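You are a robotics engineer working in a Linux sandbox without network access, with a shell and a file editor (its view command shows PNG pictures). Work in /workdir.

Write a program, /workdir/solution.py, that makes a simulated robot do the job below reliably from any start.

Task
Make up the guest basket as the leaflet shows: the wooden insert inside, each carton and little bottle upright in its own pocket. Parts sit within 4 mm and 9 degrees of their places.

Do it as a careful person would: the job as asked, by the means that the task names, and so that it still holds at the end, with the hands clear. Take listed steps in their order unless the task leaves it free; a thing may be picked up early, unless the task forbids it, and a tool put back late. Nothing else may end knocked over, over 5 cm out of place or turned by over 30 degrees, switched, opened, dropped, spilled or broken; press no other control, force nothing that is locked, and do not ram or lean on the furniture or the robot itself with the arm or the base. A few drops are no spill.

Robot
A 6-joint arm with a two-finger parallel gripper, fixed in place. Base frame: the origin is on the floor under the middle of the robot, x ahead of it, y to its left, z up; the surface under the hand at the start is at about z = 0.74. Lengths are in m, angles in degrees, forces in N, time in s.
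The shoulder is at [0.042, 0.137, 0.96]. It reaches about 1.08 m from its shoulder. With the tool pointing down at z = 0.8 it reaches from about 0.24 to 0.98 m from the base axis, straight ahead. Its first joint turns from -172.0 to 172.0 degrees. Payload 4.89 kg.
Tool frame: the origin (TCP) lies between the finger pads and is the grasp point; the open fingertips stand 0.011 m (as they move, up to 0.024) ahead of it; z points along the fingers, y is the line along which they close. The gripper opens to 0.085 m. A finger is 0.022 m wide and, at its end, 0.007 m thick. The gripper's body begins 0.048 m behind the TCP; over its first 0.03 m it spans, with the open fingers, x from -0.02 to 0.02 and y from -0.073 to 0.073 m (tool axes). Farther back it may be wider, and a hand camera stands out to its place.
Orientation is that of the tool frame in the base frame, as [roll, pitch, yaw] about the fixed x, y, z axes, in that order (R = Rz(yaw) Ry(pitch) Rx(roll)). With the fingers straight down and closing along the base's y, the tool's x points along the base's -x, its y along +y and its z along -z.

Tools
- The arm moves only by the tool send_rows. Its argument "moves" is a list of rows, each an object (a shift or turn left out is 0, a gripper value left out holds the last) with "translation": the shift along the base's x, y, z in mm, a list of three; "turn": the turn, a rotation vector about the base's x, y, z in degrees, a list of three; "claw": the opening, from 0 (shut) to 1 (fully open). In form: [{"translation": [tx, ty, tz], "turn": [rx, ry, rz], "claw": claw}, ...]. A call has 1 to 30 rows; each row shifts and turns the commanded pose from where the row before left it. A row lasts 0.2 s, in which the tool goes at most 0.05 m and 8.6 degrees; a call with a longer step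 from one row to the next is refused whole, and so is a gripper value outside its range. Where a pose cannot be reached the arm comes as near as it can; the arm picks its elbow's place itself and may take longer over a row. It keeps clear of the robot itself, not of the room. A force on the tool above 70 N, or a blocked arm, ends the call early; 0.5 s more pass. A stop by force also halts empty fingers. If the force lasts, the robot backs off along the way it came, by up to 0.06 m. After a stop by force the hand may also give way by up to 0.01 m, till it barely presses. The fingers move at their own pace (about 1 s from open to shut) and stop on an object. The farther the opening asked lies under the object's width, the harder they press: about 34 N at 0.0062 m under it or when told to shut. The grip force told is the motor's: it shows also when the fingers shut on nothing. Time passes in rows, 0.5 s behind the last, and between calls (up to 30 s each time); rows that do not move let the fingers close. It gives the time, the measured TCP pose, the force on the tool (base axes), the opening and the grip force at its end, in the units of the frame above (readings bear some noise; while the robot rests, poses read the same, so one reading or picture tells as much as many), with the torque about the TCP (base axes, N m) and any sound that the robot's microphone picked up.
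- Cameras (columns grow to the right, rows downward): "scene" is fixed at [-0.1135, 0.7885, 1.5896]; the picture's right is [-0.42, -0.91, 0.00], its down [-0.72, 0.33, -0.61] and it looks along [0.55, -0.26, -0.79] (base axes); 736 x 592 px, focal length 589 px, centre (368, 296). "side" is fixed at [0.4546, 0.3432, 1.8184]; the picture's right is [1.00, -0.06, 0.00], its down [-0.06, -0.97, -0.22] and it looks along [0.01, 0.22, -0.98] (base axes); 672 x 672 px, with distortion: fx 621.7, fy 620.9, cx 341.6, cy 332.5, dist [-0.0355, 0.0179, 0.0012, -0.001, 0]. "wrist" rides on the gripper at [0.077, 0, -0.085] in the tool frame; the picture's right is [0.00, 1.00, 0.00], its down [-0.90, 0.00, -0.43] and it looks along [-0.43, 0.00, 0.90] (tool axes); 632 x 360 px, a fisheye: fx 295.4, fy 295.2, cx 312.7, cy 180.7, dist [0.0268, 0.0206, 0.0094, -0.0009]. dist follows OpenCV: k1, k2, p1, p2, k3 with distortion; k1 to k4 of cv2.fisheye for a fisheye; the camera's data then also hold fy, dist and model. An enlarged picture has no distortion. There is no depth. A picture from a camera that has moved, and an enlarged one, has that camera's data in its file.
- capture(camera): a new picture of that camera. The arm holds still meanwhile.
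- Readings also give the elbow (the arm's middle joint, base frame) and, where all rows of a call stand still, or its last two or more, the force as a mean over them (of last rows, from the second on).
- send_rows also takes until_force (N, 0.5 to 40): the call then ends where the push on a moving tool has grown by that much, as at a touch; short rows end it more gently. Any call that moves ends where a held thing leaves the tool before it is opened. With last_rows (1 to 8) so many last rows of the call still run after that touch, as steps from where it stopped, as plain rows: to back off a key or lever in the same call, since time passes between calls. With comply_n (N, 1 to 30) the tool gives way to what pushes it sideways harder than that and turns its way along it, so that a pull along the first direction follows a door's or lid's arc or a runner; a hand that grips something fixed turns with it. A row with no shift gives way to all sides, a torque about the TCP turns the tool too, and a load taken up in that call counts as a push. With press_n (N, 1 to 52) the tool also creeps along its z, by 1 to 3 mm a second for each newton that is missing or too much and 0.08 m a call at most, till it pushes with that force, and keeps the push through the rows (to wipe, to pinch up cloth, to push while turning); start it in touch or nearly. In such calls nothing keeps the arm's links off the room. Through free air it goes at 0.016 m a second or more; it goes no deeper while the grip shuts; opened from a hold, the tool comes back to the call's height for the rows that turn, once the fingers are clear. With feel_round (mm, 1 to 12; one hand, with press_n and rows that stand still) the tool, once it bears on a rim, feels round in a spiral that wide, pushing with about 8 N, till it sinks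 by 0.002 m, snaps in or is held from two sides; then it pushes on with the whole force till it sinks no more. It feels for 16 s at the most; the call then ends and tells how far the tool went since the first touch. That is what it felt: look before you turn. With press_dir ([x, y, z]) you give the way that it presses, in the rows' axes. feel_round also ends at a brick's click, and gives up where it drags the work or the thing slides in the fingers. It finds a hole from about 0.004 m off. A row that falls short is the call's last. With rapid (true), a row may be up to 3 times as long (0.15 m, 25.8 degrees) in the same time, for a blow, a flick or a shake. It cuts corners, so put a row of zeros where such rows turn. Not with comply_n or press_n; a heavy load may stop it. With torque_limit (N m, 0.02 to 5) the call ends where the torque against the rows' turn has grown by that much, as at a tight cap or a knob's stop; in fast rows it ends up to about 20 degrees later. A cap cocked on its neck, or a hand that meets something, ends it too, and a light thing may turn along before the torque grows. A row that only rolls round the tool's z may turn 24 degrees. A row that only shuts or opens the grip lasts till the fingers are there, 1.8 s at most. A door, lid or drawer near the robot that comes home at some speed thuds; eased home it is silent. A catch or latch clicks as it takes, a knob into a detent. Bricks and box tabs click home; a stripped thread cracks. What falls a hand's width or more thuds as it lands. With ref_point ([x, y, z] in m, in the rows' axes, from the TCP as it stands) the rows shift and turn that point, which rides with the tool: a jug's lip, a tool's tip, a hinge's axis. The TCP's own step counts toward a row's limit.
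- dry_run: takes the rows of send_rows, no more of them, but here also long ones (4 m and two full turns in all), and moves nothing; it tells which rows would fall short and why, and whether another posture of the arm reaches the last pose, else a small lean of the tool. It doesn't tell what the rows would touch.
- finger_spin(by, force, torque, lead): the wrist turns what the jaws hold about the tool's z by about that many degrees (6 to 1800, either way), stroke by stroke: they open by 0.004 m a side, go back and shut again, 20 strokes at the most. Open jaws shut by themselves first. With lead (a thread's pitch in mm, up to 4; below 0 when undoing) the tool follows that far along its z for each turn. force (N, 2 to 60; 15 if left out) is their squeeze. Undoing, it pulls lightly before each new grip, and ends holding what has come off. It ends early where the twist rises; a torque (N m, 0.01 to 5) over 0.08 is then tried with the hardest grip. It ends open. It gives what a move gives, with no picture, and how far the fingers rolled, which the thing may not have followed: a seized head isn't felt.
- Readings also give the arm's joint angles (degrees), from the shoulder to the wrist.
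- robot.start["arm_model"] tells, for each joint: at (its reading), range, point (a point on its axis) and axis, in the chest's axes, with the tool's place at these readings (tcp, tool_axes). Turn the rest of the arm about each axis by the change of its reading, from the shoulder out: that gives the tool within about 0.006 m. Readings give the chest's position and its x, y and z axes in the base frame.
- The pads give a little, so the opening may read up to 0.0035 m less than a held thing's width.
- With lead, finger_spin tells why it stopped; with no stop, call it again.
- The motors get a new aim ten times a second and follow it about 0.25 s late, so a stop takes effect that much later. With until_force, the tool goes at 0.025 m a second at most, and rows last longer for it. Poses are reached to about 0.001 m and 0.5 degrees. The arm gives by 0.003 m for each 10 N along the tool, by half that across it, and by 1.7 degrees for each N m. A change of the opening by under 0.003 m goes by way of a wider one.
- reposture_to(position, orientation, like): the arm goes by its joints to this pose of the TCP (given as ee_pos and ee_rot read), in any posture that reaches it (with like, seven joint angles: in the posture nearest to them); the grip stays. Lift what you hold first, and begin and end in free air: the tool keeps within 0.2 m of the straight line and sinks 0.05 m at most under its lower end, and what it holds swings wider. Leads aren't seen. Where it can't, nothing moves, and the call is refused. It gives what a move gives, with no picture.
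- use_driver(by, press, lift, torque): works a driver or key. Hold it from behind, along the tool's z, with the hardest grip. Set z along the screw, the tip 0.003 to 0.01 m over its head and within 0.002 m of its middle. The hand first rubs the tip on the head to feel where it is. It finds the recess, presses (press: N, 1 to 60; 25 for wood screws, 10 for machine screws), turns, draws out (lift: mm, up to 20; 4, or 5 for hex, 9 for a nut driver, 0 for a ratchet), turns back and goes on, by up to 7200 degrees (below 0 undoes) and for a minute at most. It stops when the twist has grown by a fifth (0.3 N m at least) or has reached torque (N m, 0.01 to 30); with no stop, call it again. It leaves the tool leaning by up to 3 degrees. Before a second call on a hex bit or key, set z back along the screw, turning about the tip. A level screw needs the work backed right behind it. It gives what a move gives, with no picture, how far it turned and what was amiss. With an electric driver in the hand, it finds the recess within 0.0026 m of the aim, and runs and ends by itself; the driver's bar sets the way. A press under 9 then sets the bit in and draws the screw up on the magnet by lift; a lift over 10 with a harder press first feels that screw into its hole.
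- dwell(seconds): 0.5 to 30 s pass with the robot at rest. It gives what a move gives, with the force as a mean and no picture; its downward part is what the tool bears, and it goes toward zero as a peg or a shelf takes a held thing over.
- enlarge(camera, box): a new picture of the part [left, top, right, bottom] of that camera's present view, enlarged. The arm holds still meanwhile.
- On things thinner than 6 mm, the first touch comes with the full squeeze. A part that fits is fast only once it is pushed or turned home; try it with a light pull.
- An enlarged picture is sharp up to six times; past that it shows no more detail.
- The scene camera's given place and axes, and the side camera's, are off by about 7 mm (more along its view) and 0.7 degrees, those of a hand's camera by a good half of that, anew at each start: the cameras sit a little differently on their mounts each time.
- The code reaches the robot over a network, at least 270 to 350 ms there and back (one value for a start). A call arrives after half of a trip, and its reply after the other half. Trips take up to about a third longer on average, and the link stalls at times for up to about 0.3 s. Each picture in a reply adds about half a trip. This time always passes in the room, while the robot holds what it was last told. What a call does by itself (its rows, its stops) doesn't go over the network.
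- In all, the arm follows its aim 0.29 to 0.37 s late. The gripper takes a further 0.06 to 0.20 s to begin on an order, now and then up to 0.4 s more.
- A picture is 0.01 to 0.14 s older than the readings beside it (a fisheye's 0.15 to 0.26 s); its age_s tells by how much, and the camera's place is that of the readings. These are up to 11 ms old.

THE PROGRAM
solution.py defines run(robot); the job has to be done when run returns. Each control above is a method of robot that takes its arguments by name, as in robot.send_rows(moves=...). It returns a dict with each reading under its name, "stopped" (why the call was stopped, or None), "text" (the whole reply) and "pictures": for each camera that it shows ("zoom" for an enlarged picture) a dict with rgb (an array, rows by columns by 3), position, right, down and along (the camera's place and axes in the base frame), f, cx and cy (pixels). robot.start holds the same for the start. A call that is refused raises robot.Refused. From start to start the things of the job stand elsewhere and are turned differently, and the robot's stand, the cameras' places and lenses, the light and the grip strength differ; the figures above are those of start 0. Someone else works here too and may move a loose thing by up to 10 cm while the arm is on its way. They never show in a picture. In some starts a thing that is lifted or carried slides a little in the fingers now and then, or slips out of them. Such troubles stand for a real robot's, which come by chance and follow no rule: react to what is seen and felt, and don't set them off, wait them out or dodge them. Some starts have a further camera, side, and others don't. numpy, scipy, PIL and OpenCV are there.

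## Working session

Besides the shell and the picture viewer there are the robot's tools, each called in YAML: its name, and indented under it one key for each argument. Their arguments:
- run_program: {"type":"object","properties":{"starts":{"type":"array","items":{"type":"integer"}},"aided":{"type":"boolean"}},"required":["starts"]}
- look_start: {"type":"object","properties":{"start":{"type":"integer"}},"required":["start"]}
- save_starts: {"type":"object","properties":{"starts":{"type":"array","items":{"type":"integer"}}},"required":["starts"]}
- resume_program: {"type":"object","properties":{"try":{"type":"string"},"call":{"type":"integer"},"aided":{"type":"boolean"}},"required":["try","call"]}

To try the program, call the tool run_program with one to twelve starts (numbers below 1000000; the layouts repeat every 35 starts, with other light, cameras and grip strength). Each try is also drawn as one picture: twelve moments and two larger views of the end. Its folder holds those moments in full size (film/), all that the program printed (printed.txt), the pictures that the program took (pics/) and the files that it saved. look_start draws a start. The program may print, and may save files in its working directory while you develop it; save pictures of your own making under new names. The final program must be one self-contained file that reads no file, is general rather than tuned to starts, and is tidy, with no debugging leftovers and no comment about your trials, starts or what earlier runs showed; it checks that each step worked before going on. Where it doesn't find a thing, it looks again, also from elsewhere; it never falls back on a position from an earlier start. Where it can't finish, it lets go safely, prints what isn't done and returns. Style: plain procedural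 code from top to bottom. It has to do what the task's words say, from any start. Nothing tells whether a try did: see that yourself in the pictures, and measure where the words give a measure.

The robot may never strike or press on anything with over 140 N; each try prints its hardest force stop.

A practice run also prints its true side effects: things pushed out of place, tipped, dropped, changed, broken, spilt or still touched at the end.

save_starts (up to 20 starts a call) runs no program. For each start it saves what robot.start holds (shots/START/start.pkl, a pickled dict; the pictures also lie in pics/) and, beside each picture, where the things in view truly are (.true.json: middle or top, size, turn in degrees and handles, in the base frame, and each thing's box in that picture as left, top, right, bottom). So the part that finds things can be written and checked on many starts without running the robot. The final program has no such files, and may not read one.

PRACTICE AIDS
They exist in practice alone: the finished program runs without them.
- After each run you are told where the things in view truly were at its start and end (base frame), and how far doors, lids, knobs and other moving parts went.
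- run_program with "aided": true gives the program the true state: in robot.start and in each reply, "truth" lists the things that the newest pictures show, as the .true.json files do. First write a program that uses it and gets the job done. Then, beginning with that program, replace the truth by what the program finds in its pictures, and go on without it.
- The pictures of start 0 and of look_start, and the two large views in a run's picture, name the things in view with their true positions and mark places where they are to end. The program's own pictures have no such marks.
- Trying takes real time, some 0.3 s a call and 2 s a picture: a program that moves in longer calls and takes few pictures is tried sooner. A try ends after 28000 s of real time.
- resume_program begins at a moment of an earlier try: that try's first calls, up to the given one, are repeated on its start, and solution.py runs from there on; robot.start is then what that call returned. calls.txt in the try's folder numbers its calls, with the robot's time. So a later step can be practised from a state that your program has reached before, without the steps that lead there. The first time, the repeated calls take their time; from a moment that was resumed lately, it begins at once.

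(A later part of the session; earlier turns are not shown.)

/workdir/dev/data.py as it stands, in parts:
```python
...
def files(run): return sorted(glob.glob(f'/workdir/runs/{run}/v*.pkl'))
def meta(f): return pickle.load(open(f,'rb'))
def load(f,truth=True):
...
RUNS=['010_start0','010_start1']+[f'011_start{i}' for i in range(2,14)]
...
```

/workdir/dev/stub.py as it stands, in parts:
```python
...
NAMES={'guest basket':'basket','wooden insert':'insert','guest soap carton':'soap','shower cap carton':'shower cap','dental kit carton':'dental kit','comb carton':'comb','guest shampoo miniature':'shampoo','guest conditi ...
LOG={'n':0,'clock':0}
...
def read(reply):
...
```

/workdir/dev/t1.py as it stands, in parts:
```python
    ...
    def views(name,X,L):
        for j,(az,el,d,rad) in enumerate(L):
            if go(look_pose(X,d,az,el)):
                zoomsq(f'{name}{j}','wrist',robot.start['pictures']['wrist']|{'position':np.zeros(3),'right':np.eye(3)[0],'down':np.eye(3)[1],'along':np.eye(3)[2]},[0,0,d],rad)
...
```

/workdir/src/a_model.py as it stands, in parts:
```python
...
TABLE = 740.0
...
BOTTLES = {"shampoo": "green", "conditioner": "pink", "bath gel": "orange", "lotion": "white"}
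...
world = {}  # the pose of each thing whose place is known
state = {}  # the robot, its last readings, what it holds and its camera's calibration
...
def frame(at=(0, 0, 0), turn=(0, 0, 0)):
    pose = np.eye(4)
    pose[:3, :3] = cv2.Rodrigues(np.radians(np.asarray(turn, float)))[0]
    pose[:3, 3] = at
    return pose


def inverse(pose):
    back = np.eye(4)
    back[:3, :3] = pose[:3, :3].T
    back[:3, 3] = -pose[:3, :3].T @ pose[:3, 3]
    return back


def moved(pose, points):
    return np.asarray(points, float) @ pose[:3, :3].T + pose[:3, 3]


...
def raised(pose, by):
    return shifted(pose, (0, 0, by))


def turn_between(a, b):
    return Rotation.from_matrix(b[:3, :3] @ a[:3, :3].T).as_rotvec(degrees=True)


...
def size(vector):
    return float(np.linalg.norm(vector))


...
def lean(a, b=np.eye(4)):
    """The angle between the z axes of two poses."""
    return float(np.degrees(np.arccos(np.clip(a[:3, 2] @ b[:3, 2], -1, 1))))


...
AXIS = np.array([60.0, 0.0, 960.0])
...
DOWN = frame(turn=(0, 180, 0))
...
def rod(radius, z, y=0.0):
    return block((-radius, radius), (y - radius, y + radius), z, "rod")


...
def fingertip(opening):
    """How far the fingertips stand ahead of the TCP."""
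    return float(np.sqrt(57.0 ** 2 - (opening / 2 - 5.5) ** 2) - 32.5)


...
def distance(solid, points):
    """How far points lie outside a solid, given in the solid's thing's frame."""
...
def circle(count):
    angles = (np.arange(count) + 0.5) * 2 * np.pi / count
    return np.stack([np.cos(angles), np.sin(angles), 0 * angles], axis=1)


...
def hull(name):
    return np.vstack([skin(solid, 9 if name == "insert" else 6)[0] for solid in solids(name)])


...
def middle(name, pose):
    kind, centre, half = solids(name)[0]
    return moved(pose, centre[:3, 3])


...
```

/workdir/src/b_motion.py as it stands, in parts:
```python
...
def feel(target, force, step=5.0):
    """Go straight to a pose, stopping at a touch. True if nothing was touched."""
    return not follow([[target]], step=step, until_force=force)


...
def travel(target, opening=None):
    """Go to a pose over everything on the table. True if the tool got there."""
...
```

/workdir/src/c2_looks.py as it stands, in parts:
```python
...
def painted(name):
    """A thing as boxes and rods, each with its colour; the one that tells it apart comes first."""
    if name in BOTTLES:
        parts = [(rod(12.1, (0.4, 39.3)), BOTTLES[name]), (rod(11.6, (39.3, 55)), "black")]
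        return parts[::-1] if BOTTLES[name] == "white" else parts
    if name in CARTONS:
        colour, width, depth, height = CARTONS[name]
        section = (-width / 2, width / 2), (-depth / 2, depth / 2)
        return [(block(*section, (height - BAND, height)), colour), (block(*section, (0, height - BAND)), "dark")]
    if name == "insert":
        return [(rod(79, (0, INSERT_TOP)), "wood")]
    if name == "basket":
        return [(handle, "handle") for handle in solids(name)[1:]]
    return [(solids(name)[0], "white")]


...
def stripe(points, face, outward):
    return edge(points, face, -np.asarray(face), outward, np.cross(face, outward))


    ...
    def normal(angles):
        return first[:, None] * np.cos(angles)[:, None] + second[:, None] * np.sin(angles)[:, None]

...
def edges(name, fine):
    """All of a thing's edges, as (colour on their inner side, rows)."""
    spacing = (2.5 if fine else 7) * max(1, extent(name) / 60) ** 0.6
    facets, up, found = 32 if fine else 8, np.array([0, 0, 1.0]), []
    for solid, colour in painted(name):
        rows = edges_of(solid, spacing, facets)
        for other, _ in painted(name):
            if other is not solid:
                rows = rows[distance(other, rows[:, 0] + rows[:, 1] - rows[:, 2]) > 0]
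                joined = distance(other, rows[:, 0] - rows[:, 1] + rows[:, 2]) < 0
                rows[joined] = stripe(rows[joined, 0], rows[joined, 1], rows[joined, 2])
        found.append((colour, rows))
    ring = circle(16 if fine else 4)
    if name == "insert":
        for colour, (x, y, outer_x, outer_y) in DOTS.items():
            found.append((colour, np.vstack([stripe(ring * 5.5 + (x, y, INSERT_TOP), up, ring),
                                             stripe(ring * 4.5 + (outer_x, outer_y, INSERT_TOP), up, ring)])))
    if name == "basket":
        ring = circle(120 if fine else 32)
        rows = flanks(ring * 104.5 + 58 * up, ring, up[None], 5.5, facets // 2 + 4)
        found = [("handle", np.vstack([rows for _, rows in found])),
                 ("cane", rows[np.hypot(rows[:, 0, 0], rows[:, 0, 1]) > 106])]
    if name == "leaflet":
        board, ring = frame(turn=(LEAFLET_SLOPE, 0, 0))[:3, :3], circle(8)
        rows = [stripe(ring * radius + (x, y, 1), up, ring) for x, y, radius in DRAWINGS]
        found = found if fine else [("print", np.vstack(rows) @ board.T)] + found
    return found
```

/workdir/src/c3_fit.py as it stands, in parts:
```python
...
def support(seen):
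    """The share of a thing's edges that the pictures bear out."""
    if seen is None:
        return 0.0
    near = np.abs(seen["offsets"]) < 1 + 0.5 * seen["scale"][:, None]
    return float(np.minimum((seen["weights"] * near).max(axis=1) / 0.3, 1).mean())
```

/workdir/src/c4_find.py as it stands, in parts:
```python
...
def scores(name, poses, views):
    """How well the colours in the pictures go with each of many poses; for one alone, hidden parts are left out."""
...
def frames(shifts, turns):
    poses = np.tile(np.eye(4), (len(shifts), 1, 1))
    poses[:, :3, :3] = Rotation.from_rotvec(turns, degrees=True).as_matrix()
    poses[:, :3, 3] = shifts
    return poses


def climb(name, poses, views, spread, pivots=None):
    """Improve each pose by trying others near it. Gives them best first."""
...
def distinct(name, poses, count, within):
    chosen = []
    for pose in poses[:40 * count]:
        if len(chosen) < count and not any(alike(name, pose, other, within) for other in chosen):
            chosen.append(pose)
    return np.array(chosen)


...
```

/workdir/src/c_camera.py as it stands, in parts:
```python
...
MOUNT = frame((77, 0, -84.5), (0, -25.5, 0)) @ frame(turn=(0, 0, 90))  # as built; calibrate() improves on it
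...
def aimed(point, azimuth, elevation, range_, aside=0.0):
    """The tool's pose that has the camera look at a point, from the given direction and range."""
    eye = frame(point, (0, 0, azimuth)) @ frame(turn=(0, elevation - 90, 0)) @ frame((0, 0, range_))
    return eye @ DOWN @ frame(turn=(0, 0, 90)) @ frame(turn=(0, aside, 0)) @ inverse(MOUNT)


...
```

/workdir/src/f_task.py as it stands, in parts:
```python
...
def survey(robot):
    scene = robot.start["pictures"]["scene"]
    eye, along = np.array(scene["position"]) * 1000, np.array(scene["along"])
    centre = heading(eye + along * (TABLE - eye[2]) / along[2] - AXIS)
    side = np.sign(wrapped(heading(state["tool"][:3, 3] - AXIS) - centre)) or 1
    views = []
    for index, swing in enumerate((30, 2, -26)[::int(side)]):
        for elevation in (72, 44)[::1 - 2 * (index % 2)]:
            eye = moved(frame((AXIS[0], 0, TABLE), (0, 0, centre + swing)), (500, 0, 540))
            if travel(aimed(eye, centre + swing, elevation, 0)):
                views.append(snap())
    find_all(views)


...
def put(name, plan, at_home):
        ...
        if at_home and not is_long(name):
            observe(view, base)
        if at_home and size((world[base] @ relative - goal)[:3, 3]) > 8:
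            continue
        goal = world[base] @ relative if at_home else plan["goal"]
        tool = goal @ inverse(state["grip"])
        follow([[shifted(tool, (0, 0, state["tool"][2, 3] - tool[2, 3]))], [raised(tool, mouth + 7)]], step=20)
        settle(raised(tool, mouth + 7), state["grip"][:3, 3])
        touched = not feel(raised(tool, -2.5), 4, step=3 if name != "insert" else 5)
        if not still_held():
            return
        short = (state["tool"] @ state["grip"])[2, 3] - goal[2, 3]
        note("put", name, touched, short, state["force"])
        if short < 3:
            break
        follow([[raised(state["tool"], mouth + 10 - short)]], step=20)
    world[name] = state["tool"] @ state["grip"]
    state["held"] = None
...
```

View /workdir/tmp/a.jpg

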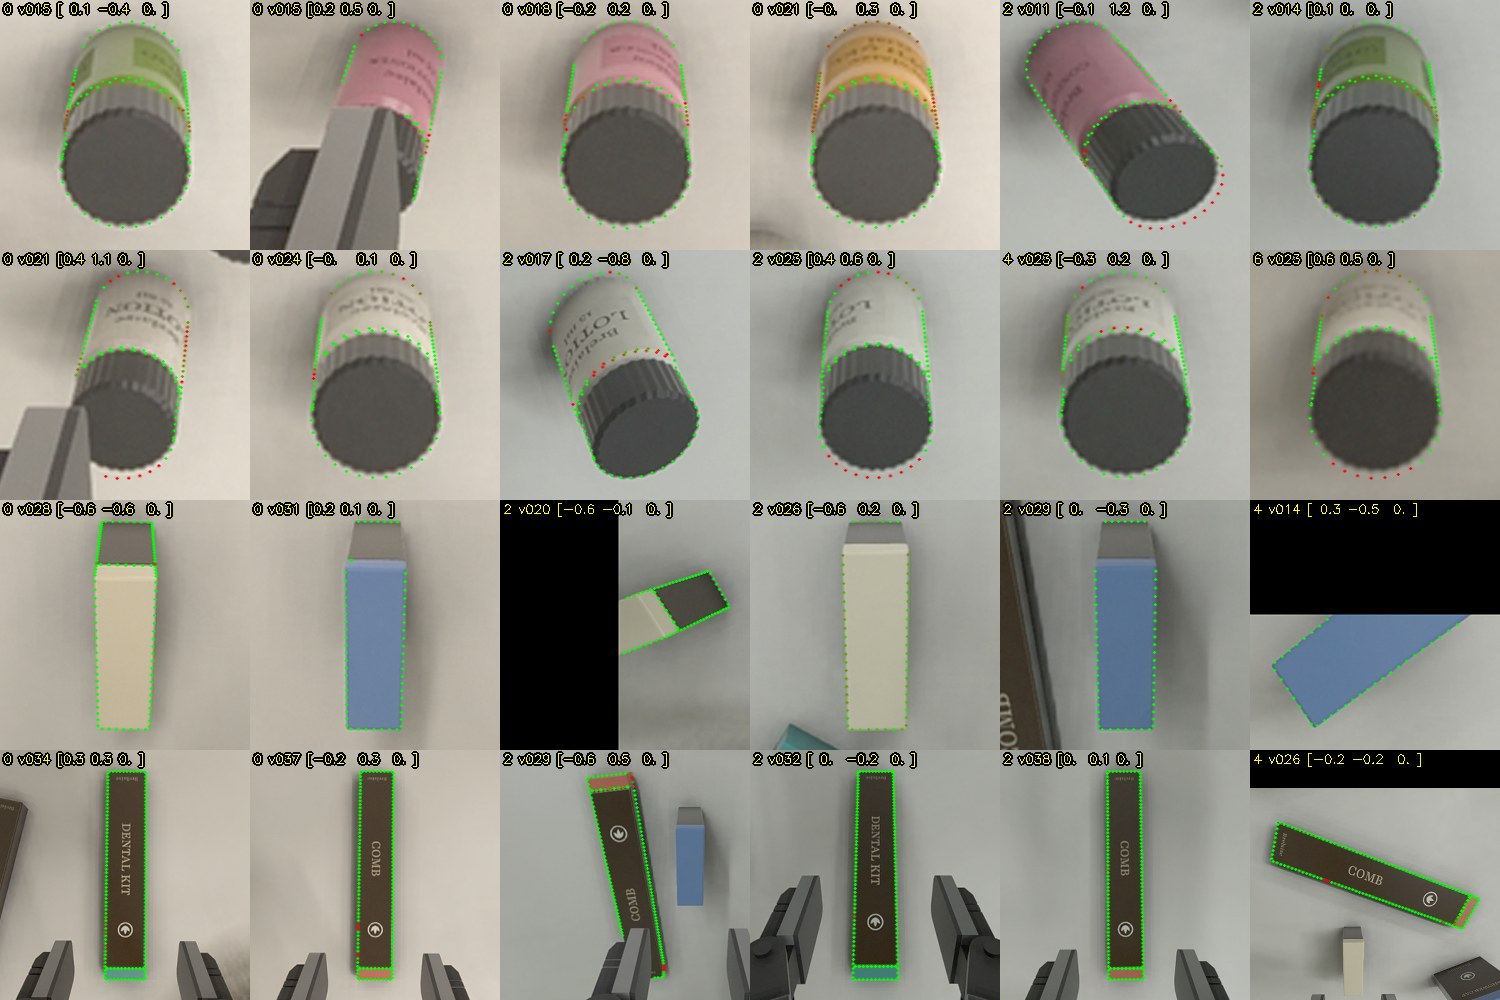

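```bash
cd /workdir; export OMP_NUM_THREADS=1 OPENBLAS_NUM_THREADS=1
python3 - <<'E'
s=open('src/c2_looks.py').read()
s=s.replace('(rod(12.1, (0.4, 39.3)), BOTTLES[name]), (rod(11.6, (39.3, 55)), "black")','(rod(12.0, (0.7, 40.3)), BOTTLES[name]), (rod(11.5, (40.3, 54.3)), "black")')
s=s.replace('''                rows[joined] = stripe(''','''                rows[joined, 0] -= rows[joined, 1] * np.maximum(distance(other, rows[joined, 0]), 0)[:, None]
                rows[joined] = stripe(''')
open('src/c2_looks.py','w').write(s)
s=open('src/c4_find.py').read()
s+='''

def grip_seen(view):
    """Where the held thing sits in the fingers, in which it may have slid and pivoted: (support, its pose)."""
    name, tool = state["held"], view["tool"]
    pose, spread = tool @ state["grip"], np.array([1, 0.1, 1, 0.1, 1.5, 0.1])
    pivot = tool @ frame((0, 0, fingertip(state["opening"]) - 12))
    steps = np.array(list(product((-6, 0, 6), [0], (-6, 0, 6, 14), [0], range(-60, 61, 4), [0])), float)
    tried = pivot @ frames(steps[:, :3], steps[:, 3:]) @ inverse(pivot) @ pose
    tried = distinct(name, tried[np.argsort(np.abs(steps).sum(axis=1) / 500 - scores(name, tried, [view]))], 4, 4)
    found = []
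    for start in [pose, *climb(name, tried, [view], np.array([2, 0, 2, 0, 2, 0]), np.array([pivot] * len(tried)))[:3]]:
        fitted, seen = fit(name, start, [view], pivot, 3 * spread, 3)
        change = size(turn_between(pose, fitted)) + size(moved(fitted @ inverse(pose), pivot[:3, 3]) - pivot[:3, 3])
        found.append((support(seen) - min(change, 30) / 300, len(found), fitted))
    return max(found)[::2]
'''
open('src/c4_find.py','w').write(s)
E
cat > tmp/hand1.py <<'E'
exec(open('dev/data.py').read())
M=pickle.load(open('tmp/mounts.pkl','rb'))
R=np.random.default_rng(1); out=[]; ims=[]
for r in map(int,sys.argv[2:]):
    run=RUNS[r]; state['mount']=M[run]; state.pop('casts',None); F=files(run); load(F[0]); load(F[1])
    for f in F:
        d=meta(f)
        if not d['held'] or d['opening']<5: continue
        v=load(f); n=d['held']; g0=d['grip']; p0=d['tool']@g0
        t0=time.time(); s0,p=grip_seen(v); t0=time.time()-t0
        state['grip']=frame((R.normal()*2.5,0,R.normal()*2.5),(0,R.normal()*5,0))@g0
        s1,p1=grip_seen(v); state['grip']=g0
        e=(inverse(p0)@p); e1=inverse(p)@p1; t=d['truth'].get(n)
        c=moved(p,(0,0,33)) if n=='insert' else middle(n,p)
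        te='' if not t else 'truth c %s tilt %d/%.1f'%((c-np.array(t['centre'])*1000).round(1),t['tilt'],lean(p))
        line='%2d %s %-11s %-8s tilt%3.0f sup %.2f foot %s turn %.1f | again %.2f %s %.1f | %s'%(r,f[-8:-4],n,d['tag'],lean(g0,DOWN),s0,e[:3,3].round(1),size(turn_between(p0,p)),s1,e1[:3,3].round(1),size(turn_between(p,p1)),te)
        out.append(dict(line=line,n=n,r=r,f=f,p=p,e=e[:3,3],turn=size(turn_between(p0,p)),s=s0,e1=e1[:3,3],t=t0))
pickle.dump(out,open(sys.argv[1],'wb'))
E
(timeout 570 python3 -u tmp/hand1.py tmp/h1.pkl 0 2 4 6 8 10 12 & timeout 570 python3 -u tmp/hand1.py tmp/h2.pkl 1 3 5 7 9 11 13; wait)
cat > tmp/hand2.py <<'E'
import pickle,numpy as np
np.set_printoptions(precision=2,suppress=True,linewidth=200)
O=pickle.load(open('tmp/h1.pkl','rb'))+pickle.load(open('tmp/h2.pkl','rb'))
for n in sorted({o['n'] for o in O}):
    L=[o for o in O if o['n']==n and o['r'] not in (5,8,10,11)]
    print('%-11s'%n,len(L),'sup',np.percentile([o['s'] for o in L],(0,10,50)),'foot xy',np.percentile([np.hypot(*o['e'][:2]) for o in L],(50,90,100)),'z',np.percentile([o['e'][2] for o in L],(0,50,100)),'turn',np.percentile([o['turn'] for o in L],(50,90,100)),'again',np.percentile([np.linalg.norm(o['e1']) for o in L],(50,90,100)),'t %.2f'%np.mean([o['t'] for o in L]))
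for o in O:
    if np.linalg.norm(o['e'])>3 or np.linalg.norm(o['e1'])>3 or o['s']<.6: print(o['line'])
E
python3 tmp/hand2.py
```

```text
bath gel    10 sup [0.83 0.84 0.87] foot xy [0.54 1.   1.39] z [-1.46 -0.69  0.49] turn [0.49 0.66 0.75] again [0.15 0.49 0.62] t 0.10
comb        25 sup [0.91 0.94 0.97] foot xy [1.03 1.9  2.  ] z [-2.03  0.08  0.6 ] turn [0.48 0.86 1.26] again [0.27 1.45 5.02] t 0.11
conditioner 10 sup [0.85 0.85 0.88] foot xy [0.68 0.96 1.08] z [-1.52 -1.    0.67] turn [0.51 0.59 0.71] again [0.29 1.76 7.11] t 0.10
dental kit  26 sup [0.94 0.95 0.98] foot xy [0.88 1.38 1.95] z [-0.78  0.06  0.75] turn [0.33 0.58 1.  ] again [0.32 2.12 3.98] t 0.12
insert      10 sup [0.91 0.97 0.98] foot xy [0.41 0.82 1.19] z [-0.82  0.28  0.44] turn [0.48 0.89 1.97] again [0.   0.01 0.01] t 0.25
lotion      11 sup [0.86 0.87 0.96] foot xy [0.71 1.03 1.49] z [-2.41 -0.28  0.8 ] turn [0.47 0.76 1.12] again [0.56 0.89 1.39] t 0.10
shampoo     10 sup [0.85 0.86 0.87] foot xy [0.81 1.22 1.97] z [-3.01 -0.8   5.06] turn [0.41 1.22 4.59] again [0.48 2.42 6.5 ] t 0.10
shower cap  11 sup [0.92 0.94 0.97] foot xy [0.52 0.75 0.9 ] z [-0.18  0.34  0.71] turn [0.47 0.65 0.69] again [0.06 0.3  0.31] t 0.13
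soap        10 sup [0.72 0.83 0.95] foot xy [0.65 1.19 1.43] z [-0.33  0.33  2.86] turn [0.39 0.67 0.79] again [0.05 0.14 0.17] t 0.11
 2 v015 shampoo     put      tilt  0 sup 0.85 foot [-1.1 -0.4  5.1] turn 4.6 | again 0.83 [ 1.4  0.8 -6.3] 4.8 | truth c [ 0.5 -4.2  5.2] tilt 0/4.7
 2 v036 dental kit  put      tilt 45 sup 0.94 foot [ 0.  -0.2 -0.2] turn 0.2 | again 0.92 [-0.1  4.  -0. ] 2.6 | truth c [-0.2  0.2  0.4] tilt 0/0.2
 6 v015 shampoo     put      tilt  0 sup 0.87 foot [ 1.8 -0.8 -3. ] turn 0.9 | again 0.84 [ 0. -0. -0.] 0.0 | truth c [-0.3  1.7 -3.1] tilt 0/1.2
 6 v018 conditioner put      tilt  0 sup 0.89 foot [ 0.1 -0.2 -1.4] turn 0.6 | again 0.88 [-2.5 -0.8  6.6] 1.5 | truth c [ 0.1  0.5 -2. ] tilt 0/0.7
 6 v041 comb        put      tilt 45 sup 0.91 foot [ 1.3 -1.4 -0.1] turn 1.3 | again 0.89 [-0.   5.   0.8] 2.7 | truth c [ 0.8  0.4 -0.3] tilt 3/3.5
 8 v012 insert      put      tilt  0 sup 0.97 foot [-0.1  4.  -0.2] turn 4.2 | again 0.97 [0. 0. 0.] 0.0 | truth c [ 0.4 -0.4 -0. ] tilt 4/3.5
10 v029 shampoo     put      tilt 45 sup 0.93 foot [ 0.2 -0.9  0.5] turn 0.1 | again 0.91 [ 0.1  2.4 -2.3] 4.7 | truth c [ 0.6 -0.6  1.3] tilt 0/0.4
10 v045 lotion      put      tilt 45 sup 0.98 foot [-0.2 -2.1 -3. ] turn 2.7 | again 0.91 [ 0.   5.8 -0.4] 6.2 | truth c [ 0.4 -0.8 -2.7] tilt 2/2.5
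10 v046 lotion      put      tilt 45 sup 0.94 foot [-0.1 -1.6 -2.5] turn 2.1 | again 0.96 [-0.1  5.3  1.2] 6.2 | truth c [-0.  -0.  -1.5] tilt 1/2.2
 1 v040 comb        put      tilt 45 sup 0.97 foot [ 0.6 -1.7 -2. ] turn 0.5 | again 0.93 [0.1 4.6 0.8] 2.4 | truth c [-0.8 -0.8 -0. ] tilt 3/3.4
 5 v030 lotion      put      tilt 15 sup 0.89 foot [-2.  -3.   0.3] turn 2.8 | again 0.89 [0. 0. 0.] 0.0 | truth c [1.2 1.2 0.6] tilt 4/3.0
 5 v036 shower cap  put      tilt 30 sup 0.93 foot [-2.2 -0.9 -5.6] turn 0.3 | again 0.93 [ 0.1 -0.   0.1] 0.0 | truth c [1.  0.6 0.6] tilt 0/0.3
 7 v034 dental kit  put      tilt 45 sup 0.95 foot [-1.  -0.3 -0.3] turn 0.6 | again 0.92 [-0.1  3.   0.4] 1.5 | truth c [-0.7  0.1  0.6] tilt 0/0.4
11 v028 bath gel    put      tilt 60 sup 0.42 foot [-0.  -5.3  2.5] turn 1.7 | again 0.46 [ 0.1 -3.7 -0.7] 6.1 | truth c [-4.8 -4.2  2.6] tilt 179/1.6
11 v049 soap        put      tilt  0 sup 0.75 foot [ 4.1  0.1 -3.1] turn 4.4 | again 0.80 [ 0.3 -0.  -0.3] 2.4 | truth c [0.8 0.2 0.3] tilt 7/4.2
11 v050 soap        put      tilt  0 sup 0.76 foot [ 3.3 -0.3 -1.8] turn 4.2 | again 0.82 [-0.1 -0.1  2.2] 3.2 | truth c [ 1.3  0.8 -1.5] tilt 7/4.0
11 v051 soap        put      tilt  0 sup 0.71 foot [ 3.1 -0.3 -0.9] turn 5.6 | again 0.80 [-0.  -0.   0.6] 0.8 | truth c [ 0.1  0.4 -1.1] tilt 7/5.6
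11 v052 soap        put      tilt  0 sup 0.76 foot [ 3.2 -0.3 -1. ] turn 5.7 | again 0.76 [ 0.  -0.  -1.1] 1.6 | truth c [ 0.5  0.4 -0.4] tilt 7/5.7
11 v055 soap        put      tilt  0 sup 0.58 foot [-13.8  -0.1  -3. ] turn 7.8 | again 0.79 [14.7 -0.1  8. ] 17.5 | truth c [ -5.9  -7.4 -12.5] tilt 25/7.8
11 v056 soap        put      tilt  0 sup 0.90 foot [ 9.1 -0.4 -1. ] turn 25.6 | again 0.89 [-0.4  0.  -0.1] 0.5 | truth c [-1.5 -1.7 -1.7] tilt 35/25.6
11 v057 soap        put      tilt  0 sup 0.87 foot [ 19.4   0.  -16.8] turn 31.3 | again 0.87 [ 3.3 -0.   1. ] 4.1 | truth c [1.1 0.6 2.3] tilt 27/31.1
11 v058 soap        put      tilt  0 sup 0.67 foot [-14.   -0.6  -5.4] turn 6.4 | again 0.68 [ 0.1 -0.  -0.4] 0.1 | truth c [-7.7 -7.9 -5.2] tilt 27/6.4
11 v062 shower cap  put      tilt 45 sup 0.94 foot [ 4.9 -0.  -3.3] turn 2.0 | again 0.94 [10.2  0.   5.2] 8.3 | truth c [ 2.4  1.9 -3.2] tilt 6/2.0
11 v063 shower cap  put      tilt 45 sup 0.99 foot [ 2.4 -0.1 -1.5] turn 0.6 | again 0.99 [8.8 0.  1.4] 7.8 | truth c [ 1.8  1.5 -1.9] tilt 7/0.7
11 v064 shower cap  put      tilt 45 sup 0.99 foot [ 2.2 -0.1 -1.4] turn 0.6 | again 0.99 [7.8 0.1 3.8] 6.3 | truth c [ 1.9  2.  -1.6] tilt 7/0.7
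11 v067 shower cap  put      tilt  0 sup 0.89 foot [-16.3  -0.2  12.2] turn 26.7 | again 0.89 [-0.1 -0.   0. ] 0.0 | truth c [ 0.7 -0.1 -0.4] tilt 26/26.5
11 v068 shower cap  put      tilt  0 sup 0.90 foot [-28.   -0.4  13.4] turn 44.6 | again 0.76 [ 8.8  0.7 -1.6] 8.6 | truth c [-0.2 -0.2  1.7] tilt 46/44.3
11 v069 shower cap  put      tilt  0 sup 0.90 foot [-24.6  -0.1  13.1] turn 41.9 | again 0.90 [ 0.  -0.   0.9] 2.0 | truth c [-0.2 -0.6  3.2] tilt 46/41.9
11 v070 shower cap  put      tilt  0 sup 0.90 foot [-25.9  -0.1  12.3] turn 45.3 | again 0.89 [ 0.  -0.   2.9] 6.3 | truth c [-0.6 -0.1  1.3] tilt 47/45.7
11 v078 comb        put      tilt 45 sup 0.91 foot [-0.3 -0.3 -2.9] turn 0.5 | again 0.88 [-0.1  3.4  0.6] 2.1 | truth c [ 0.1  0.7 -0.3] tilt 4/3.8
11 v079 comb        look_put tilt 45 sup 0.94 foot [ 0.4 -0.7 -3.9] turn 0.2 | again 0.93 [-0.  0. -0.] 0.0 | truth c [-0.1  0.3  0. ] tilt 50/50.0
11 v080 comb        put      tilt 45 sup 0.91 foot [ 0.5 -0.4 -4.1] turn 0.2 | again 0.90 [ 0.  -2.2 -0.5] 1.4 | truth c [-0.1  0.3  0.3] tilt 4/3.6
```

```bash
cd /workdir; export OMP_NUM_THREADS=1 OPENBLAS_NUM_THREADS=1
cat > dev/scene_log.py <<'E'

_snap=snap
def scene_log(points,tag):
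    sc=state['robot'].start['pictures']['scene']
    A=np.stack([sc['right'],sc['down'],sc['along']],1); l=(points-np.array(sc['position'])*1000)@A
    u=l[:,:2]/l[:,2:]*sc['f']+(sc['cx'],sc['cy']); H,W=sc['rgb'].shape[:2]
    h=int(min(H/2,max(62,np.ptp(u,axis=0).max()/2+15))); c=np.clip((u.min(0)+u.max(0))/2,h,(W-h,H-h)).astype(int)
    r=state['robot'].enlarge(camera='scene',box=[int(c[0]-h),int(c[1]-h),int(c[0]+h),int(c[1]+h)]); p=r['pictures']['zoom']
    d={k:p[k] for k in p if k!='rgb'}; d.update(tool=state['tool'],opening=state['opening'],held=state['held'],grip=state.get('grip'),world=dict(world),truth={NAMES[t['name']]:t for t in r['truth']},tag=tag,clock=LOG['clock'],half=h)
    pickle.dump(d,open('s%03d.pkl'%(LOG['n']-1),'wb')); cv2.imwrite('s%03d.png'%(LOG['n']-1),p['rgb'][:,:,::-1])
def snap(zoom=1):
    v=_snap(zoom)
    if LOG['n']==7: scene_log(np.array([middle(n,p) for n,p in world.items() if n!='leaflet']),'all'); 
    elif state['held']:
        n=state['held']; pts=moved(state['tool']@state['grip'],hull(n))
        b='basket' if n=='insert' else 'insert'
        if size(pts.mean(0)[:2]-world[b][:2,3])<120: pts=np.vstack([pts,moved(world[b],circle(12)*79+(0,0,26))])
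        scene_log(pts,'held')
    return v
def note(*a): print('[%5.1f]'%LOG['clock'],*[round(float(x),2) if isinstance(x,float) else x for x in a],file=open('log.txt','a'))
E
python3 - <<'E'
s=open('/workdir/src/f_task.py').read()
s=s.replace('''        touched = not feel(raised(tool, -2.5)''','''        snap()
        touched = not feel(raised(tool, -2.5)''')
s=s.replace('''    for index, swing in enumerate((30, 2, -26)[::int(side)]):
        for elevation in (72, 44)[::1 - 2 * (index % 2)]:
            eye = moved(frame((AXIS[0], 0, TABLE), (0, 0, centre + swing)), (500, 0, 540))
            if travel(aimed(eye, centre + swing, elevation, 0)):
                views.append(snap())
''','''    for swing, out, elevation, roll in [(-30, 560, 74, -50), (-18, 440, 50, 0), (-2, 560, 74, 60), (6, 440, 48, 0), (22, 560, 74, -60), (30, 440, 52, 0)][::-int(side)]:
        eye = moved(frame((AXIS[0], 0, TABLE), (0, 0, centre + swing)), (out, 0, 540))
        if travel(aimed(eye, centre + swing, elevation, 0) @ MOUNT @ frame(turn=(0, 0, roll)) @ inverse(MOUNT)):
            views.append(snap())
        else: note('no survey view', swing)
''')
open('/workdir/tmp/f_old.py','w').write(s)
E
cat src/a_model.py src/b_motion.py src/c_camera.py src/c2_looks.py src/c3_fit.py src/c4_find.py src/d_plan.py tmp/f_old.py dev/stub.py dev/scene_log.py > solution.py; python3 -c "import solution"; python3 - <<'E'
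import pickle,numpy as np
np.set_printoptions(precision=2,suppress=True)
for i in range(0,35,2):
    s=pickle.load(open(f'/workdir/shots/{i}/start.pkl','rb')); p=s['pictures']['scene']
    print(i,p['rgb'].shape,np.array(p['position']),np.array(p['along']),round(p['f']),[k for k in p if k not in('rgb','position','right','down','along','f','cx','cy')],list(s['pictures']))
E
```

```text
0 (592, 736, 3) [-0.11  0.79  1.59] [ 0.55 -0.26 -0.79] 589 ['age_s'] ['scene', 'wrist', 'side']
2 (592, 736, 3) [-0.31  0.84  1.38] [ 0.76 -0.3  -0.57] 706 ['age_s'] ['scene', 'wrist', 'side']
4 (592, 736, 3) [0.72 0.11 1.56] [-0.35  0.5  -0.79] 630 ['age_s'] ['scene', 'wrist', 'side']
6 (592, 736, 3) [-0.6   0.68  1.65] [ 0.77 -0.19 -0.61] 813 ['age_s'] ['scene', 'wrist', 'side']
8 (592, 736, 3) [-0.25  0.47  1.52] [ 0.71 -0.09 -0.69] 668 ['age_s'] ['scene', 'wrist', 'side']
10 (592, 736, 3) [-0.31  0.91  1.88] [ 0.51 -0.29 -0.81] 813 ['age_s'] ['scene', 'wrist', 'side']
12 (592, 736, 3) [-0.75  1.06  1.81] [ 0.76 -0.34 -0.55] 813 ['age_s'] ['scene', 'wrist', 'side']
14 (592, 736, 3) [-0.17  0.72  1.58] [ 0.58 -0.23 -0.78] 620 ['age_s'] ['scene', 'wrist', 'side']
16 (592, 736, 3) [-0.1   0.71  1.63] [ 0.57 -0.21 -0.8 ] 620 ['age_s'] ['scene', 'wrist', 'side']
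18 (592, 736, 3) [-0.46  0.5   1.85] [ 0.69  0.03 -0.72] 813 ['age_s'] ['scene', 'wrist', 'side']
20 (592, 736, 3) [ 0.62 -0.04  1.59] [-0.24  0.57 -0.78] 654 ['age_s'] ['scene', 'wrist', 'side']
22 (592, 736, 3) [0.23 0.83 1.39] [ 0.33 -0.72 -0.6 ] 642 ['age_s'] ['scene', 'wrist', 'side']
24 (592, 736, 3) [-0.08  0.78  1.53] [ 0.6  -0.29 -0.75] 661 ['age_s'] ['scene', 'wrist', 'side']
26 (592, 736, 3) [-0.39  0.54  1.87] [ 0.64 -0.08 -0.76] 813 ['age_s'] ['scene', 'wrist', 'side']
28 (592, 736, 3) [0.45 0.71 1.44] [ 0.2  -0.75 -0.62] 663 ['age_s'] ['scene', 'wrist', 'side']
30 (592, 736, 3) [-0.06  0.94  1.54] [ 0.54 -0.46 -0.7 ] 650 ['age_s'] ['scene', 'wrist', 'side']
32 (592, 736, 3) [-0.19  0.63  1.71] [ 0.49 -0.14 -0.86] 603 ['age_s'] ['scene', 'wrist', 'side']
34 (592, 736, 3) [-0.1   0.55  1.62] [ 0.58 -0.16 -0.8 ] 717 ['age_s'] ['scene', 'wrist', 'side']
```

run_program:
  starts: [5,8,11,14,15,16,17,18]
  aided: true

```text
start 5: the program ran to its end; ended at 767 s after 479 calls; force stops 0; side effects: none; picture: runs/012_start5/film.png
truly, at the start (base frame, m): guest basket middle [0.6, 0.622, 0.784], turned 119.0 degrees; wooden insert middle [0.429, 0.934, 0.773], turned 86.0 degrees; guest soap carton middle [0.594, 0.311, 0.766], turned 10.0 degrees; shower cap carton middle [0.828, 0.474, 0.776], turned -84.0 degrees; dental kit carton middle [0.723, 0.306, 0.748], turned 48.0 degrees; comb carton middle [0.767, 0.363, 0.748], turned 45.0 degrees; guest shampoo miniature middle [0.337, 0.637, 0.767], turned -158.0 degrees; guest conditioner miniature middle [0.42, 0.729, 0.767], turned 129.0 degrees; guest bath gel miniature middle [0.245, 0.535, 0.767], turned 100.0 degrees; guest lotion miniature middle [0.289, 0.661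, 0.767], turned -166.0 degrees
truly, at the end (base frame, m): guest basket middle [0.6, 0.622, 0.784], turned 119.0 degrees; wooden insert middle [0.602, 0.622, 0.778], turned -58.0 degrees; guest soap carton middle [0.59, 0.662, 0.775], turned 122.0 degrees; shower cap carton middle [0.635, 0.593, 0.785], turned -58.0 degrees; dental kit carton middle [0.63, 0.667, 0.845], turned -58.0 degrees; comb carton middle [0.6, 0.616, 0.824], turned -71.0 degrees; guest shampoo miniature middle [0.557, 0.648, 0.776], turned -148.0 degrees; guest conditioner miniature middle [0.553, 0.61, 0.776], turned 141.0 degrees; guest bath gel miniature middle [0.568, 0.583, 0.776], turned 163.0 degrees; guest lotion miniature middle [0.607, 0.569, 0.776], turned 107.0 degrees; leaflet middle [0.799, 0.809, 0.873], turned -46.0 degrees
not done: comb

start 8: the program ran to its end; ended at 555 s after 329 calls; force stops 0; side effects: none; picture: runs/012_start8/film.png
truly, at the start (base frame, m): guest basket middle [0.538, 0.474, 0.784], turned -34.0 degrees; wooden insert middle [0.39, 0.674, 0.773], turned -38.0 degrees; guest soap carton middle [0.733, 0.375, 0.766], turned -102.0 degrees; shower cap carton middle [0.818, 0.162, 0.776], turned 121.0 degrees; dental kit carton middle [0.534, 0.194, 0.748], turned 31.0 degrees; comb carton middle [0.698, 0.263, 0.748], turned 51.0 degrees; guest shampoo miniature middle [0.309, 0.376, 0.767], turned -15.0 degrees; guest conditioner miniature middle [0.263, 0.76, 0.767], turned -141.0 degrees; guest bath gel miniature middle [0.286, 0.569, 0.767], turned 67.0 degrees; guest lotion miniature middle [0.184, 0.727, 0.767], turned 50.0 degrees
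truly, at the end (base frame, m): guest basket middle [0.537, 0.474, 0.784], turned -34.0 degrees; wooden insert middle [0.536, 0.475, 0.778], turned -36.0 degrees; guest soap carton middle [0.511, 0.508, 0.775], turned -36.0 degrees; shower cap carton middle [0.577, 0.46, 0.785], turned 144.0 degrees; dental kit carton middle [0.546, 0.527, 0.845], turned -36.0 degrees; comb carton middle [0.581, 0.502, 0.845], turned -36.0 degrees; guest shampoo miniature middle [0.485, 0.484, 0.776], turned -51.0 degrees; guest conditioner miniature middle [0.494, 0.446, 0.776], turned -127.0 degrees; guest bath gel miniature middle [0.521, 0.428, 0.776], turned -7.0 degrees; guest lotion miniature middle [0.559, 0.428, 0.776], turned -17.0 degrees

start 11: the program ran to its end; ended at 730 s after 409 calls; force stops 0; side effects: none; picture: runs/012_start11/film.png
truly, at the start (base frame, m): guest basket middle [0.312, 0.434, 0.784], turned -136.0 degrees; wooden insert middle [0.375, 0.773, 0.773], turned -45.0 degrees; guest soap carton middle [0.721, 0.422, 0.766], turned 112.0 degrees; shower cap carton middle [0.843, 0.606, 0.776], turned -87.0 degrees; dental kit carton middle [0.517, 0.3, 0.748], turned 14.0 degrees; comb carton middle [0.651, 0.353, 0.748], turned 61.0 degrees; guest shampoo miniature middle [0.238, 0.593, 0.767], turned -101.0 degrees; guest conditioner miniature middle [0.535, 0.592, 0.767], turned 163.0 degrees; guest bath gel miniature middle [0.154, 0.693, 0.767], turned -114.0 degrees; guest lotion miniature middle [0.508, 0.666, 0.767], turned -36.0 degrees
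truly, at the end (base frame, m): guest basket middle [0.335, 0.454, 0.784], turned -140.0 degrees; wooden insert middle [0.337, 0.455, 0.778], turned 39.0 degrees; guest soap carton middle [0.298, 0.438, 0.785], turned 40.0 degrees; shower cap carton middle [0.362, 0.49, 0.785], turned 39.0 degrees; dental kit carton middle [0.289, 0.479, 0.845], turned 39.0 degrees; comb carton middle [0.322, 0.505, 0.845], turned 39.0 degrees; guest shampoo miniature middle [0.315, 0.406, 0.776], turned -126.0 degrees; guest conditioner miniature middle [0.47, 0.449, 0.752], turned 137.0 degrees; guest bath gel miniature middle [0.379, 0.427, 0.776], turned -140.0 degrees; guest lotion miniature middle [0.387, 0.467, 0.776], turned -36.0 degrees
not done: conditioner

start 14: the program ran to its end; ended at 563 s after 325 calls; force stops 0; side effects: none; picture: runs/012_start14/film.png
truly, at the start (base frame, m): guest basket middle [0.469, 0.509, 0.784], turned -135.0 degrees; wooden insert middle [0.291, 0.703, 0.773], turned -67.0 degrees; guest soap carton middle [0.592, 0.645, 0.766], turned -93.0 degrees; shower cap carton middle [0.712, 0.542, 0.776], turned 108.0 degrees; dental kit carton middle [0.607, 0.261, 0.748], turned 29.0 degrees; comb carton middle [0.68, 0.41, 0.748], turned 73.0 degrees; guest shampoo miniature middle [0.176, 0.624, 0.767], turned -131.0 degrees; guest conditioner miniature middle [0.273, 0.414, 0.767], turned 119.0 degrees; guest bath gel miniature middle [0.387, 0.357, 0.767], turned -149.0 degrees; guest lotion miniature middle [0.142, 0.765, 0.767], turned -28.0 degrees
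truly, at the end (base frame, m): guest basket middle [0.469, 0.508, 0.784], turned -135.0 degrees; wooden insert middle [0.468, 0.509, 0.778], turned -135.0 degrees; guest soap carton middle [0.505, 0.529, 0.775], turned 45.0 degrees; shower cap carton middle [0.448, 0.471, 0.785], turned 45.0 degrees; dental kit carton middle [0.519, 0.491, 0.845], turned 45.0 degrees; comb carton middle [0.488, 0.46, 0.845], turned -135.0 degrees; guest shampoo miniature middle [0.485, 0.559, 0.776], turned -149.0 degrees; guest conditioner miniature middle [0.446, 0.554, 0.776], turned 105.0 degrees; guest bath gel miniature middle [0.424, 0.531, 0.776], turned -134.0 degrees; guest lotion miniature middle [0.418, 0.493, 0.776], turned -60.0 degrees

start 15: the program ran to its end; ended at 502 s after 304 calls; force stops 0; side effects: none; picture: runs/012_start15/film.png
truly, at the start (base frame, m): guest basket middle [0.552, 0.544, 0.784], turned 46.0 degrees; wooden insert middle [0.399, 0.764, 0.773], turned -33.0 degrees; guest soap carton middle [0.752, 0.569, 0.766], turned -29.0 degrees; shower cap carton middle [0.805, 0.404, 0.776], turned 50.0 degrees; dental kit carton middle [0.656, 0.251, 0.748], turned 73.0 degrees; comb carton middle [0.737, 0.361, 0.748], turned 48.0 degrees; guest shampoo miniature middle [0.317, 0.56, 0.767], turned 9.0 degrees; guest conditioner miniature middle [0.187, 0.797, 0.767], turned 64.0 degrees; guest bath gel miniature middle [0.346, 0.618, 0.767], turned -126.0 degrees; guest lotion miniature middle [0.199, 0.651, 0.767], turned 165.0 degrees
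truly, at the end (base frame, m): guest basket middle [0.552, 0.544, 0.784], turned 46.0 degrees; wooden insert middle [0.552, 0.543, 0.778], turned -135.0 degrees; guest soap carton middle [0.588, 0.564, 0.775], turned 46.0 degrees; shower cap carton middle [0.531, 0.504, 0.785], turned 45.0 degrees; dental kit carton middle [0.601, 0.525, 0.845], turned 45.0 degrees; comb carton middle [0.571, 0.496, 0.845], turned -135.0 degrees; guest shampoo miniature middle [0.568, 0.593, 0.776], turned 0.0 degrees; guest conditioner miniature middle [0.529, 0.588, 0.776], turned 31.0 degrees; guest bath gel miniature middle [0.506, 0.565, 0.776], turned -135.0 degrees; guest lotion miniature middle [0.502, 0.526, 0.776], turned 151.0 degrees

start 16: the program ran to its end; ended at 436 s after 270 calls; force stops 0; side effects: none; picture: runs/012_start16/film.png
truly, at the start (base frame, m): guest basket middle [0.609, 0.583, 0.784], turned 43.0 degrees; wooden insert middle [0.433, 0.863, 0.773], turned 31.0 degrees; guest soap carton middle [0.793, 0.448, 0.766], turned -121.0 degrees; shower cap carton middle [0.886, 0.445, 0.776], turned 70.0 degrees; dental kit carton middle [0.646, 0.288, 0.748], turned 71.0 degrees; comb carton middle [0.739, 0.384, 0.748], turned 41.0 degrees; guest shampoo miniature middle [0.32, 0.727, 0.767], turned -137.0 degrees; guest conditioner miniature middle [0.228, 0.858, 0.767], turned 159.0 degrees; guest bath gel miniature middle [0.412, 0.596, 0.767], turned -102.0 degrees; guest lotion miniature middle [0.451, 0.648, 0.767], turned 65.0 degrees
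truly, at the end (base frame, m): guest basket middle [0.609, 0.583, 0.784], turned 43.0 degrees; wooden insert middle [0.607, 0.581, 0.778], turned 43.0 degrees; guest soap carton middle [0.568, 0.563, 0.775], turned -137.0 degrees; shower cap carton middle [0.628, 0.618, 0.785], turned 43.0 degrees; dental kit carton middle [0.558, 0.601, 0.845], turned 43.0 degrees; comb carton middle [0.832, 0.518, 0.748], turned 33.0 degrees; guest shampoo miniature middle [0.589, 0.532, 0.776], turned -167.0 degrees; guest conditioner miniature middle [0.629, 0.535, 0.776], turned 118.0 degrees; guest bath gel miniature middle [0.651, 0.557, 0.776], turned -108.0 degrees; guest lotion miniature middle [0.656, 0.596, 0.776], turned 73.0 degrees; leaflet middle [0.802, 0.802, 0.873], turned -45.0 degrees
not done: comb

start 17: the program ran to its end; ended at 630 s after 383 calls; force stops 0; side effects: none; picture: runs/012_start17/film.png
truly, at the start (base frame, m): guest basket middle [0.551, 0.542, 0.784], turned -45.0 degrees; wooden insert middle [0.128, 0.782, 0.773], turned 60.0 degrees; guest soap carton middle [0.604, 0.726, 0.766], turned -71.0 degrees; shower cap carton middle [0.829, 0.476, 0.776], turned 36.0 degrees; dental kit carton middle [0.614, 0.255, 0.748], turned 72.0 degrees; comb carton middle [0.719, 0.341, 0.748], turned 41.0 degrees; guest shampoo miniature middle [0.442, 0.679, 0.767], turned -64.0 degrees; guest conditioner miniature middle [0.377, 0.775, 0.767], turned -29.0 degrees; guest bath gel miniature middle [0.461, 0.379, 0.767], turned 55.0 degrees; guest lotion miniature middle [0.321, 0.61, 0.767], turned 53.0 degrees
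truly, at the end (base frame, m): guest basket middle [0.551, 0.542, 0.784], turned -45.0 degrees; wooden insert middle [0.552, 0.541, 0.778], turned -45.0 degrees; guest soap carton middle [0.531, 0.579, 0.775], turned -45.0 degrees; shower cap carton middle [0.59, 0.519, 0.785], turned -45.0 degrees; dental kit carton middle [0.571, 0.591, 0.845], turned -45.0 degrees; comb carton middle [0.558, 0.536, 0.826], turned -91.0 degrees; guest shampoo miniature middle [0.501, 0.559, 0.776], turned -75.0 degrees; guest conditioner miniature middle [0.507, 0.519, 0.776], turned -30.0 degrees; guest bath gel miniature middle [0.53, 0.496, 0.776], turned 2.0 degrees; guest lotion miniature middle [0.569, 0.49, 0.776], turned -16.0 degrees; leaflet middle [0.771, 0.77, 0.873], turned -45.0 degrees
not done: comb

start 18: the program crashed; ended at 525 s after 319 calls; force stops 0; side effects: none; picture: runs/012_start18/film.png
truly, at the start (base frame, m): guest basket middle [0.503, 0.704, 0.784], turned -42.0 degrees; wooden insert middle [0.364, 0.909, 0.773], turned -45.0 degrees; guest soap carton middle [0.731, 0.553, 0.766], turned 6.0 degrees; shower cap carton middle [0.617, 0.355, 0.776], turned 65.0 degrees; dental kit carton middle [0.623, 0.469, 0.748], turned 49.0 degrees; comb carton middle [0.671, 0.512, 0.748], turned 48.0 degrees; guest shampoo miniature middle [0.208, 0.735, 0.767], turned 23.0 degrees; guest conditioner miniature middle [0.204, 0.904, 0.767], turned 87.0 degrees; guest bath gel miniature middle [0.358, 0.589, 0.767], turned 18.0 degrees; guest lotion miniature middle [0.289, 0.739, 0.767], turned -74.0 degrees
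truly, at the end (base frame, m): guest basket middle [0.503, 0.704, 0.784], turned -42.0 degrees; wooden insert middle [0.503, 0.703, 0.778], turned -44.0 degrees; guest soap carton middle [0.482, 0.74, 0.775], turned -44.0 degrees; shower cap carton middle [0.541, 0.682, 0.785], turned 137.0 degrees; dental kit carton middle [0.521, 0.753, 0.845], turned -43.0 degrees; comb carton middle [0.284, 0.676, 0.748], turned -70.0 degrees; guest shampoo miniature middle [0.452, 0.718, 0.776], turned 46.0 degrees; guest conditioner miniature middle [0.459, 0.68, 0.776], turned 91.0 degrees; guest bath gel miniature middle [0.482, 0.657, 0.776], turned 90.0 degrees; guest lotion miniature middle [0.52, 0.653, 0.776], turned -149.0 degrees; leaflet middle [0.608, 0.986, 0.873], turned -35.0 degrees
Traceback (most recent call last):
  File "solution.py", line 1181, in run
    if not deliver(name):
           ~~~~~~~^^^^^^
  File "solution.py", line 1170, in deliver
    put(name, plan, at_home)
    ~~~^^^^^^^^^^^^^^^^^^^^^
  File "solution.py", line 1146, in put
    observe(view, name)
    ~~~~~~~^^^^^^^^^^^^
  File "solution.py", line 1239, in observe
    for n,t in view['truth'].items():
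               ~~~~^^^^^^^^^
TypeError: 'NoneType' object is not subscriptable
```

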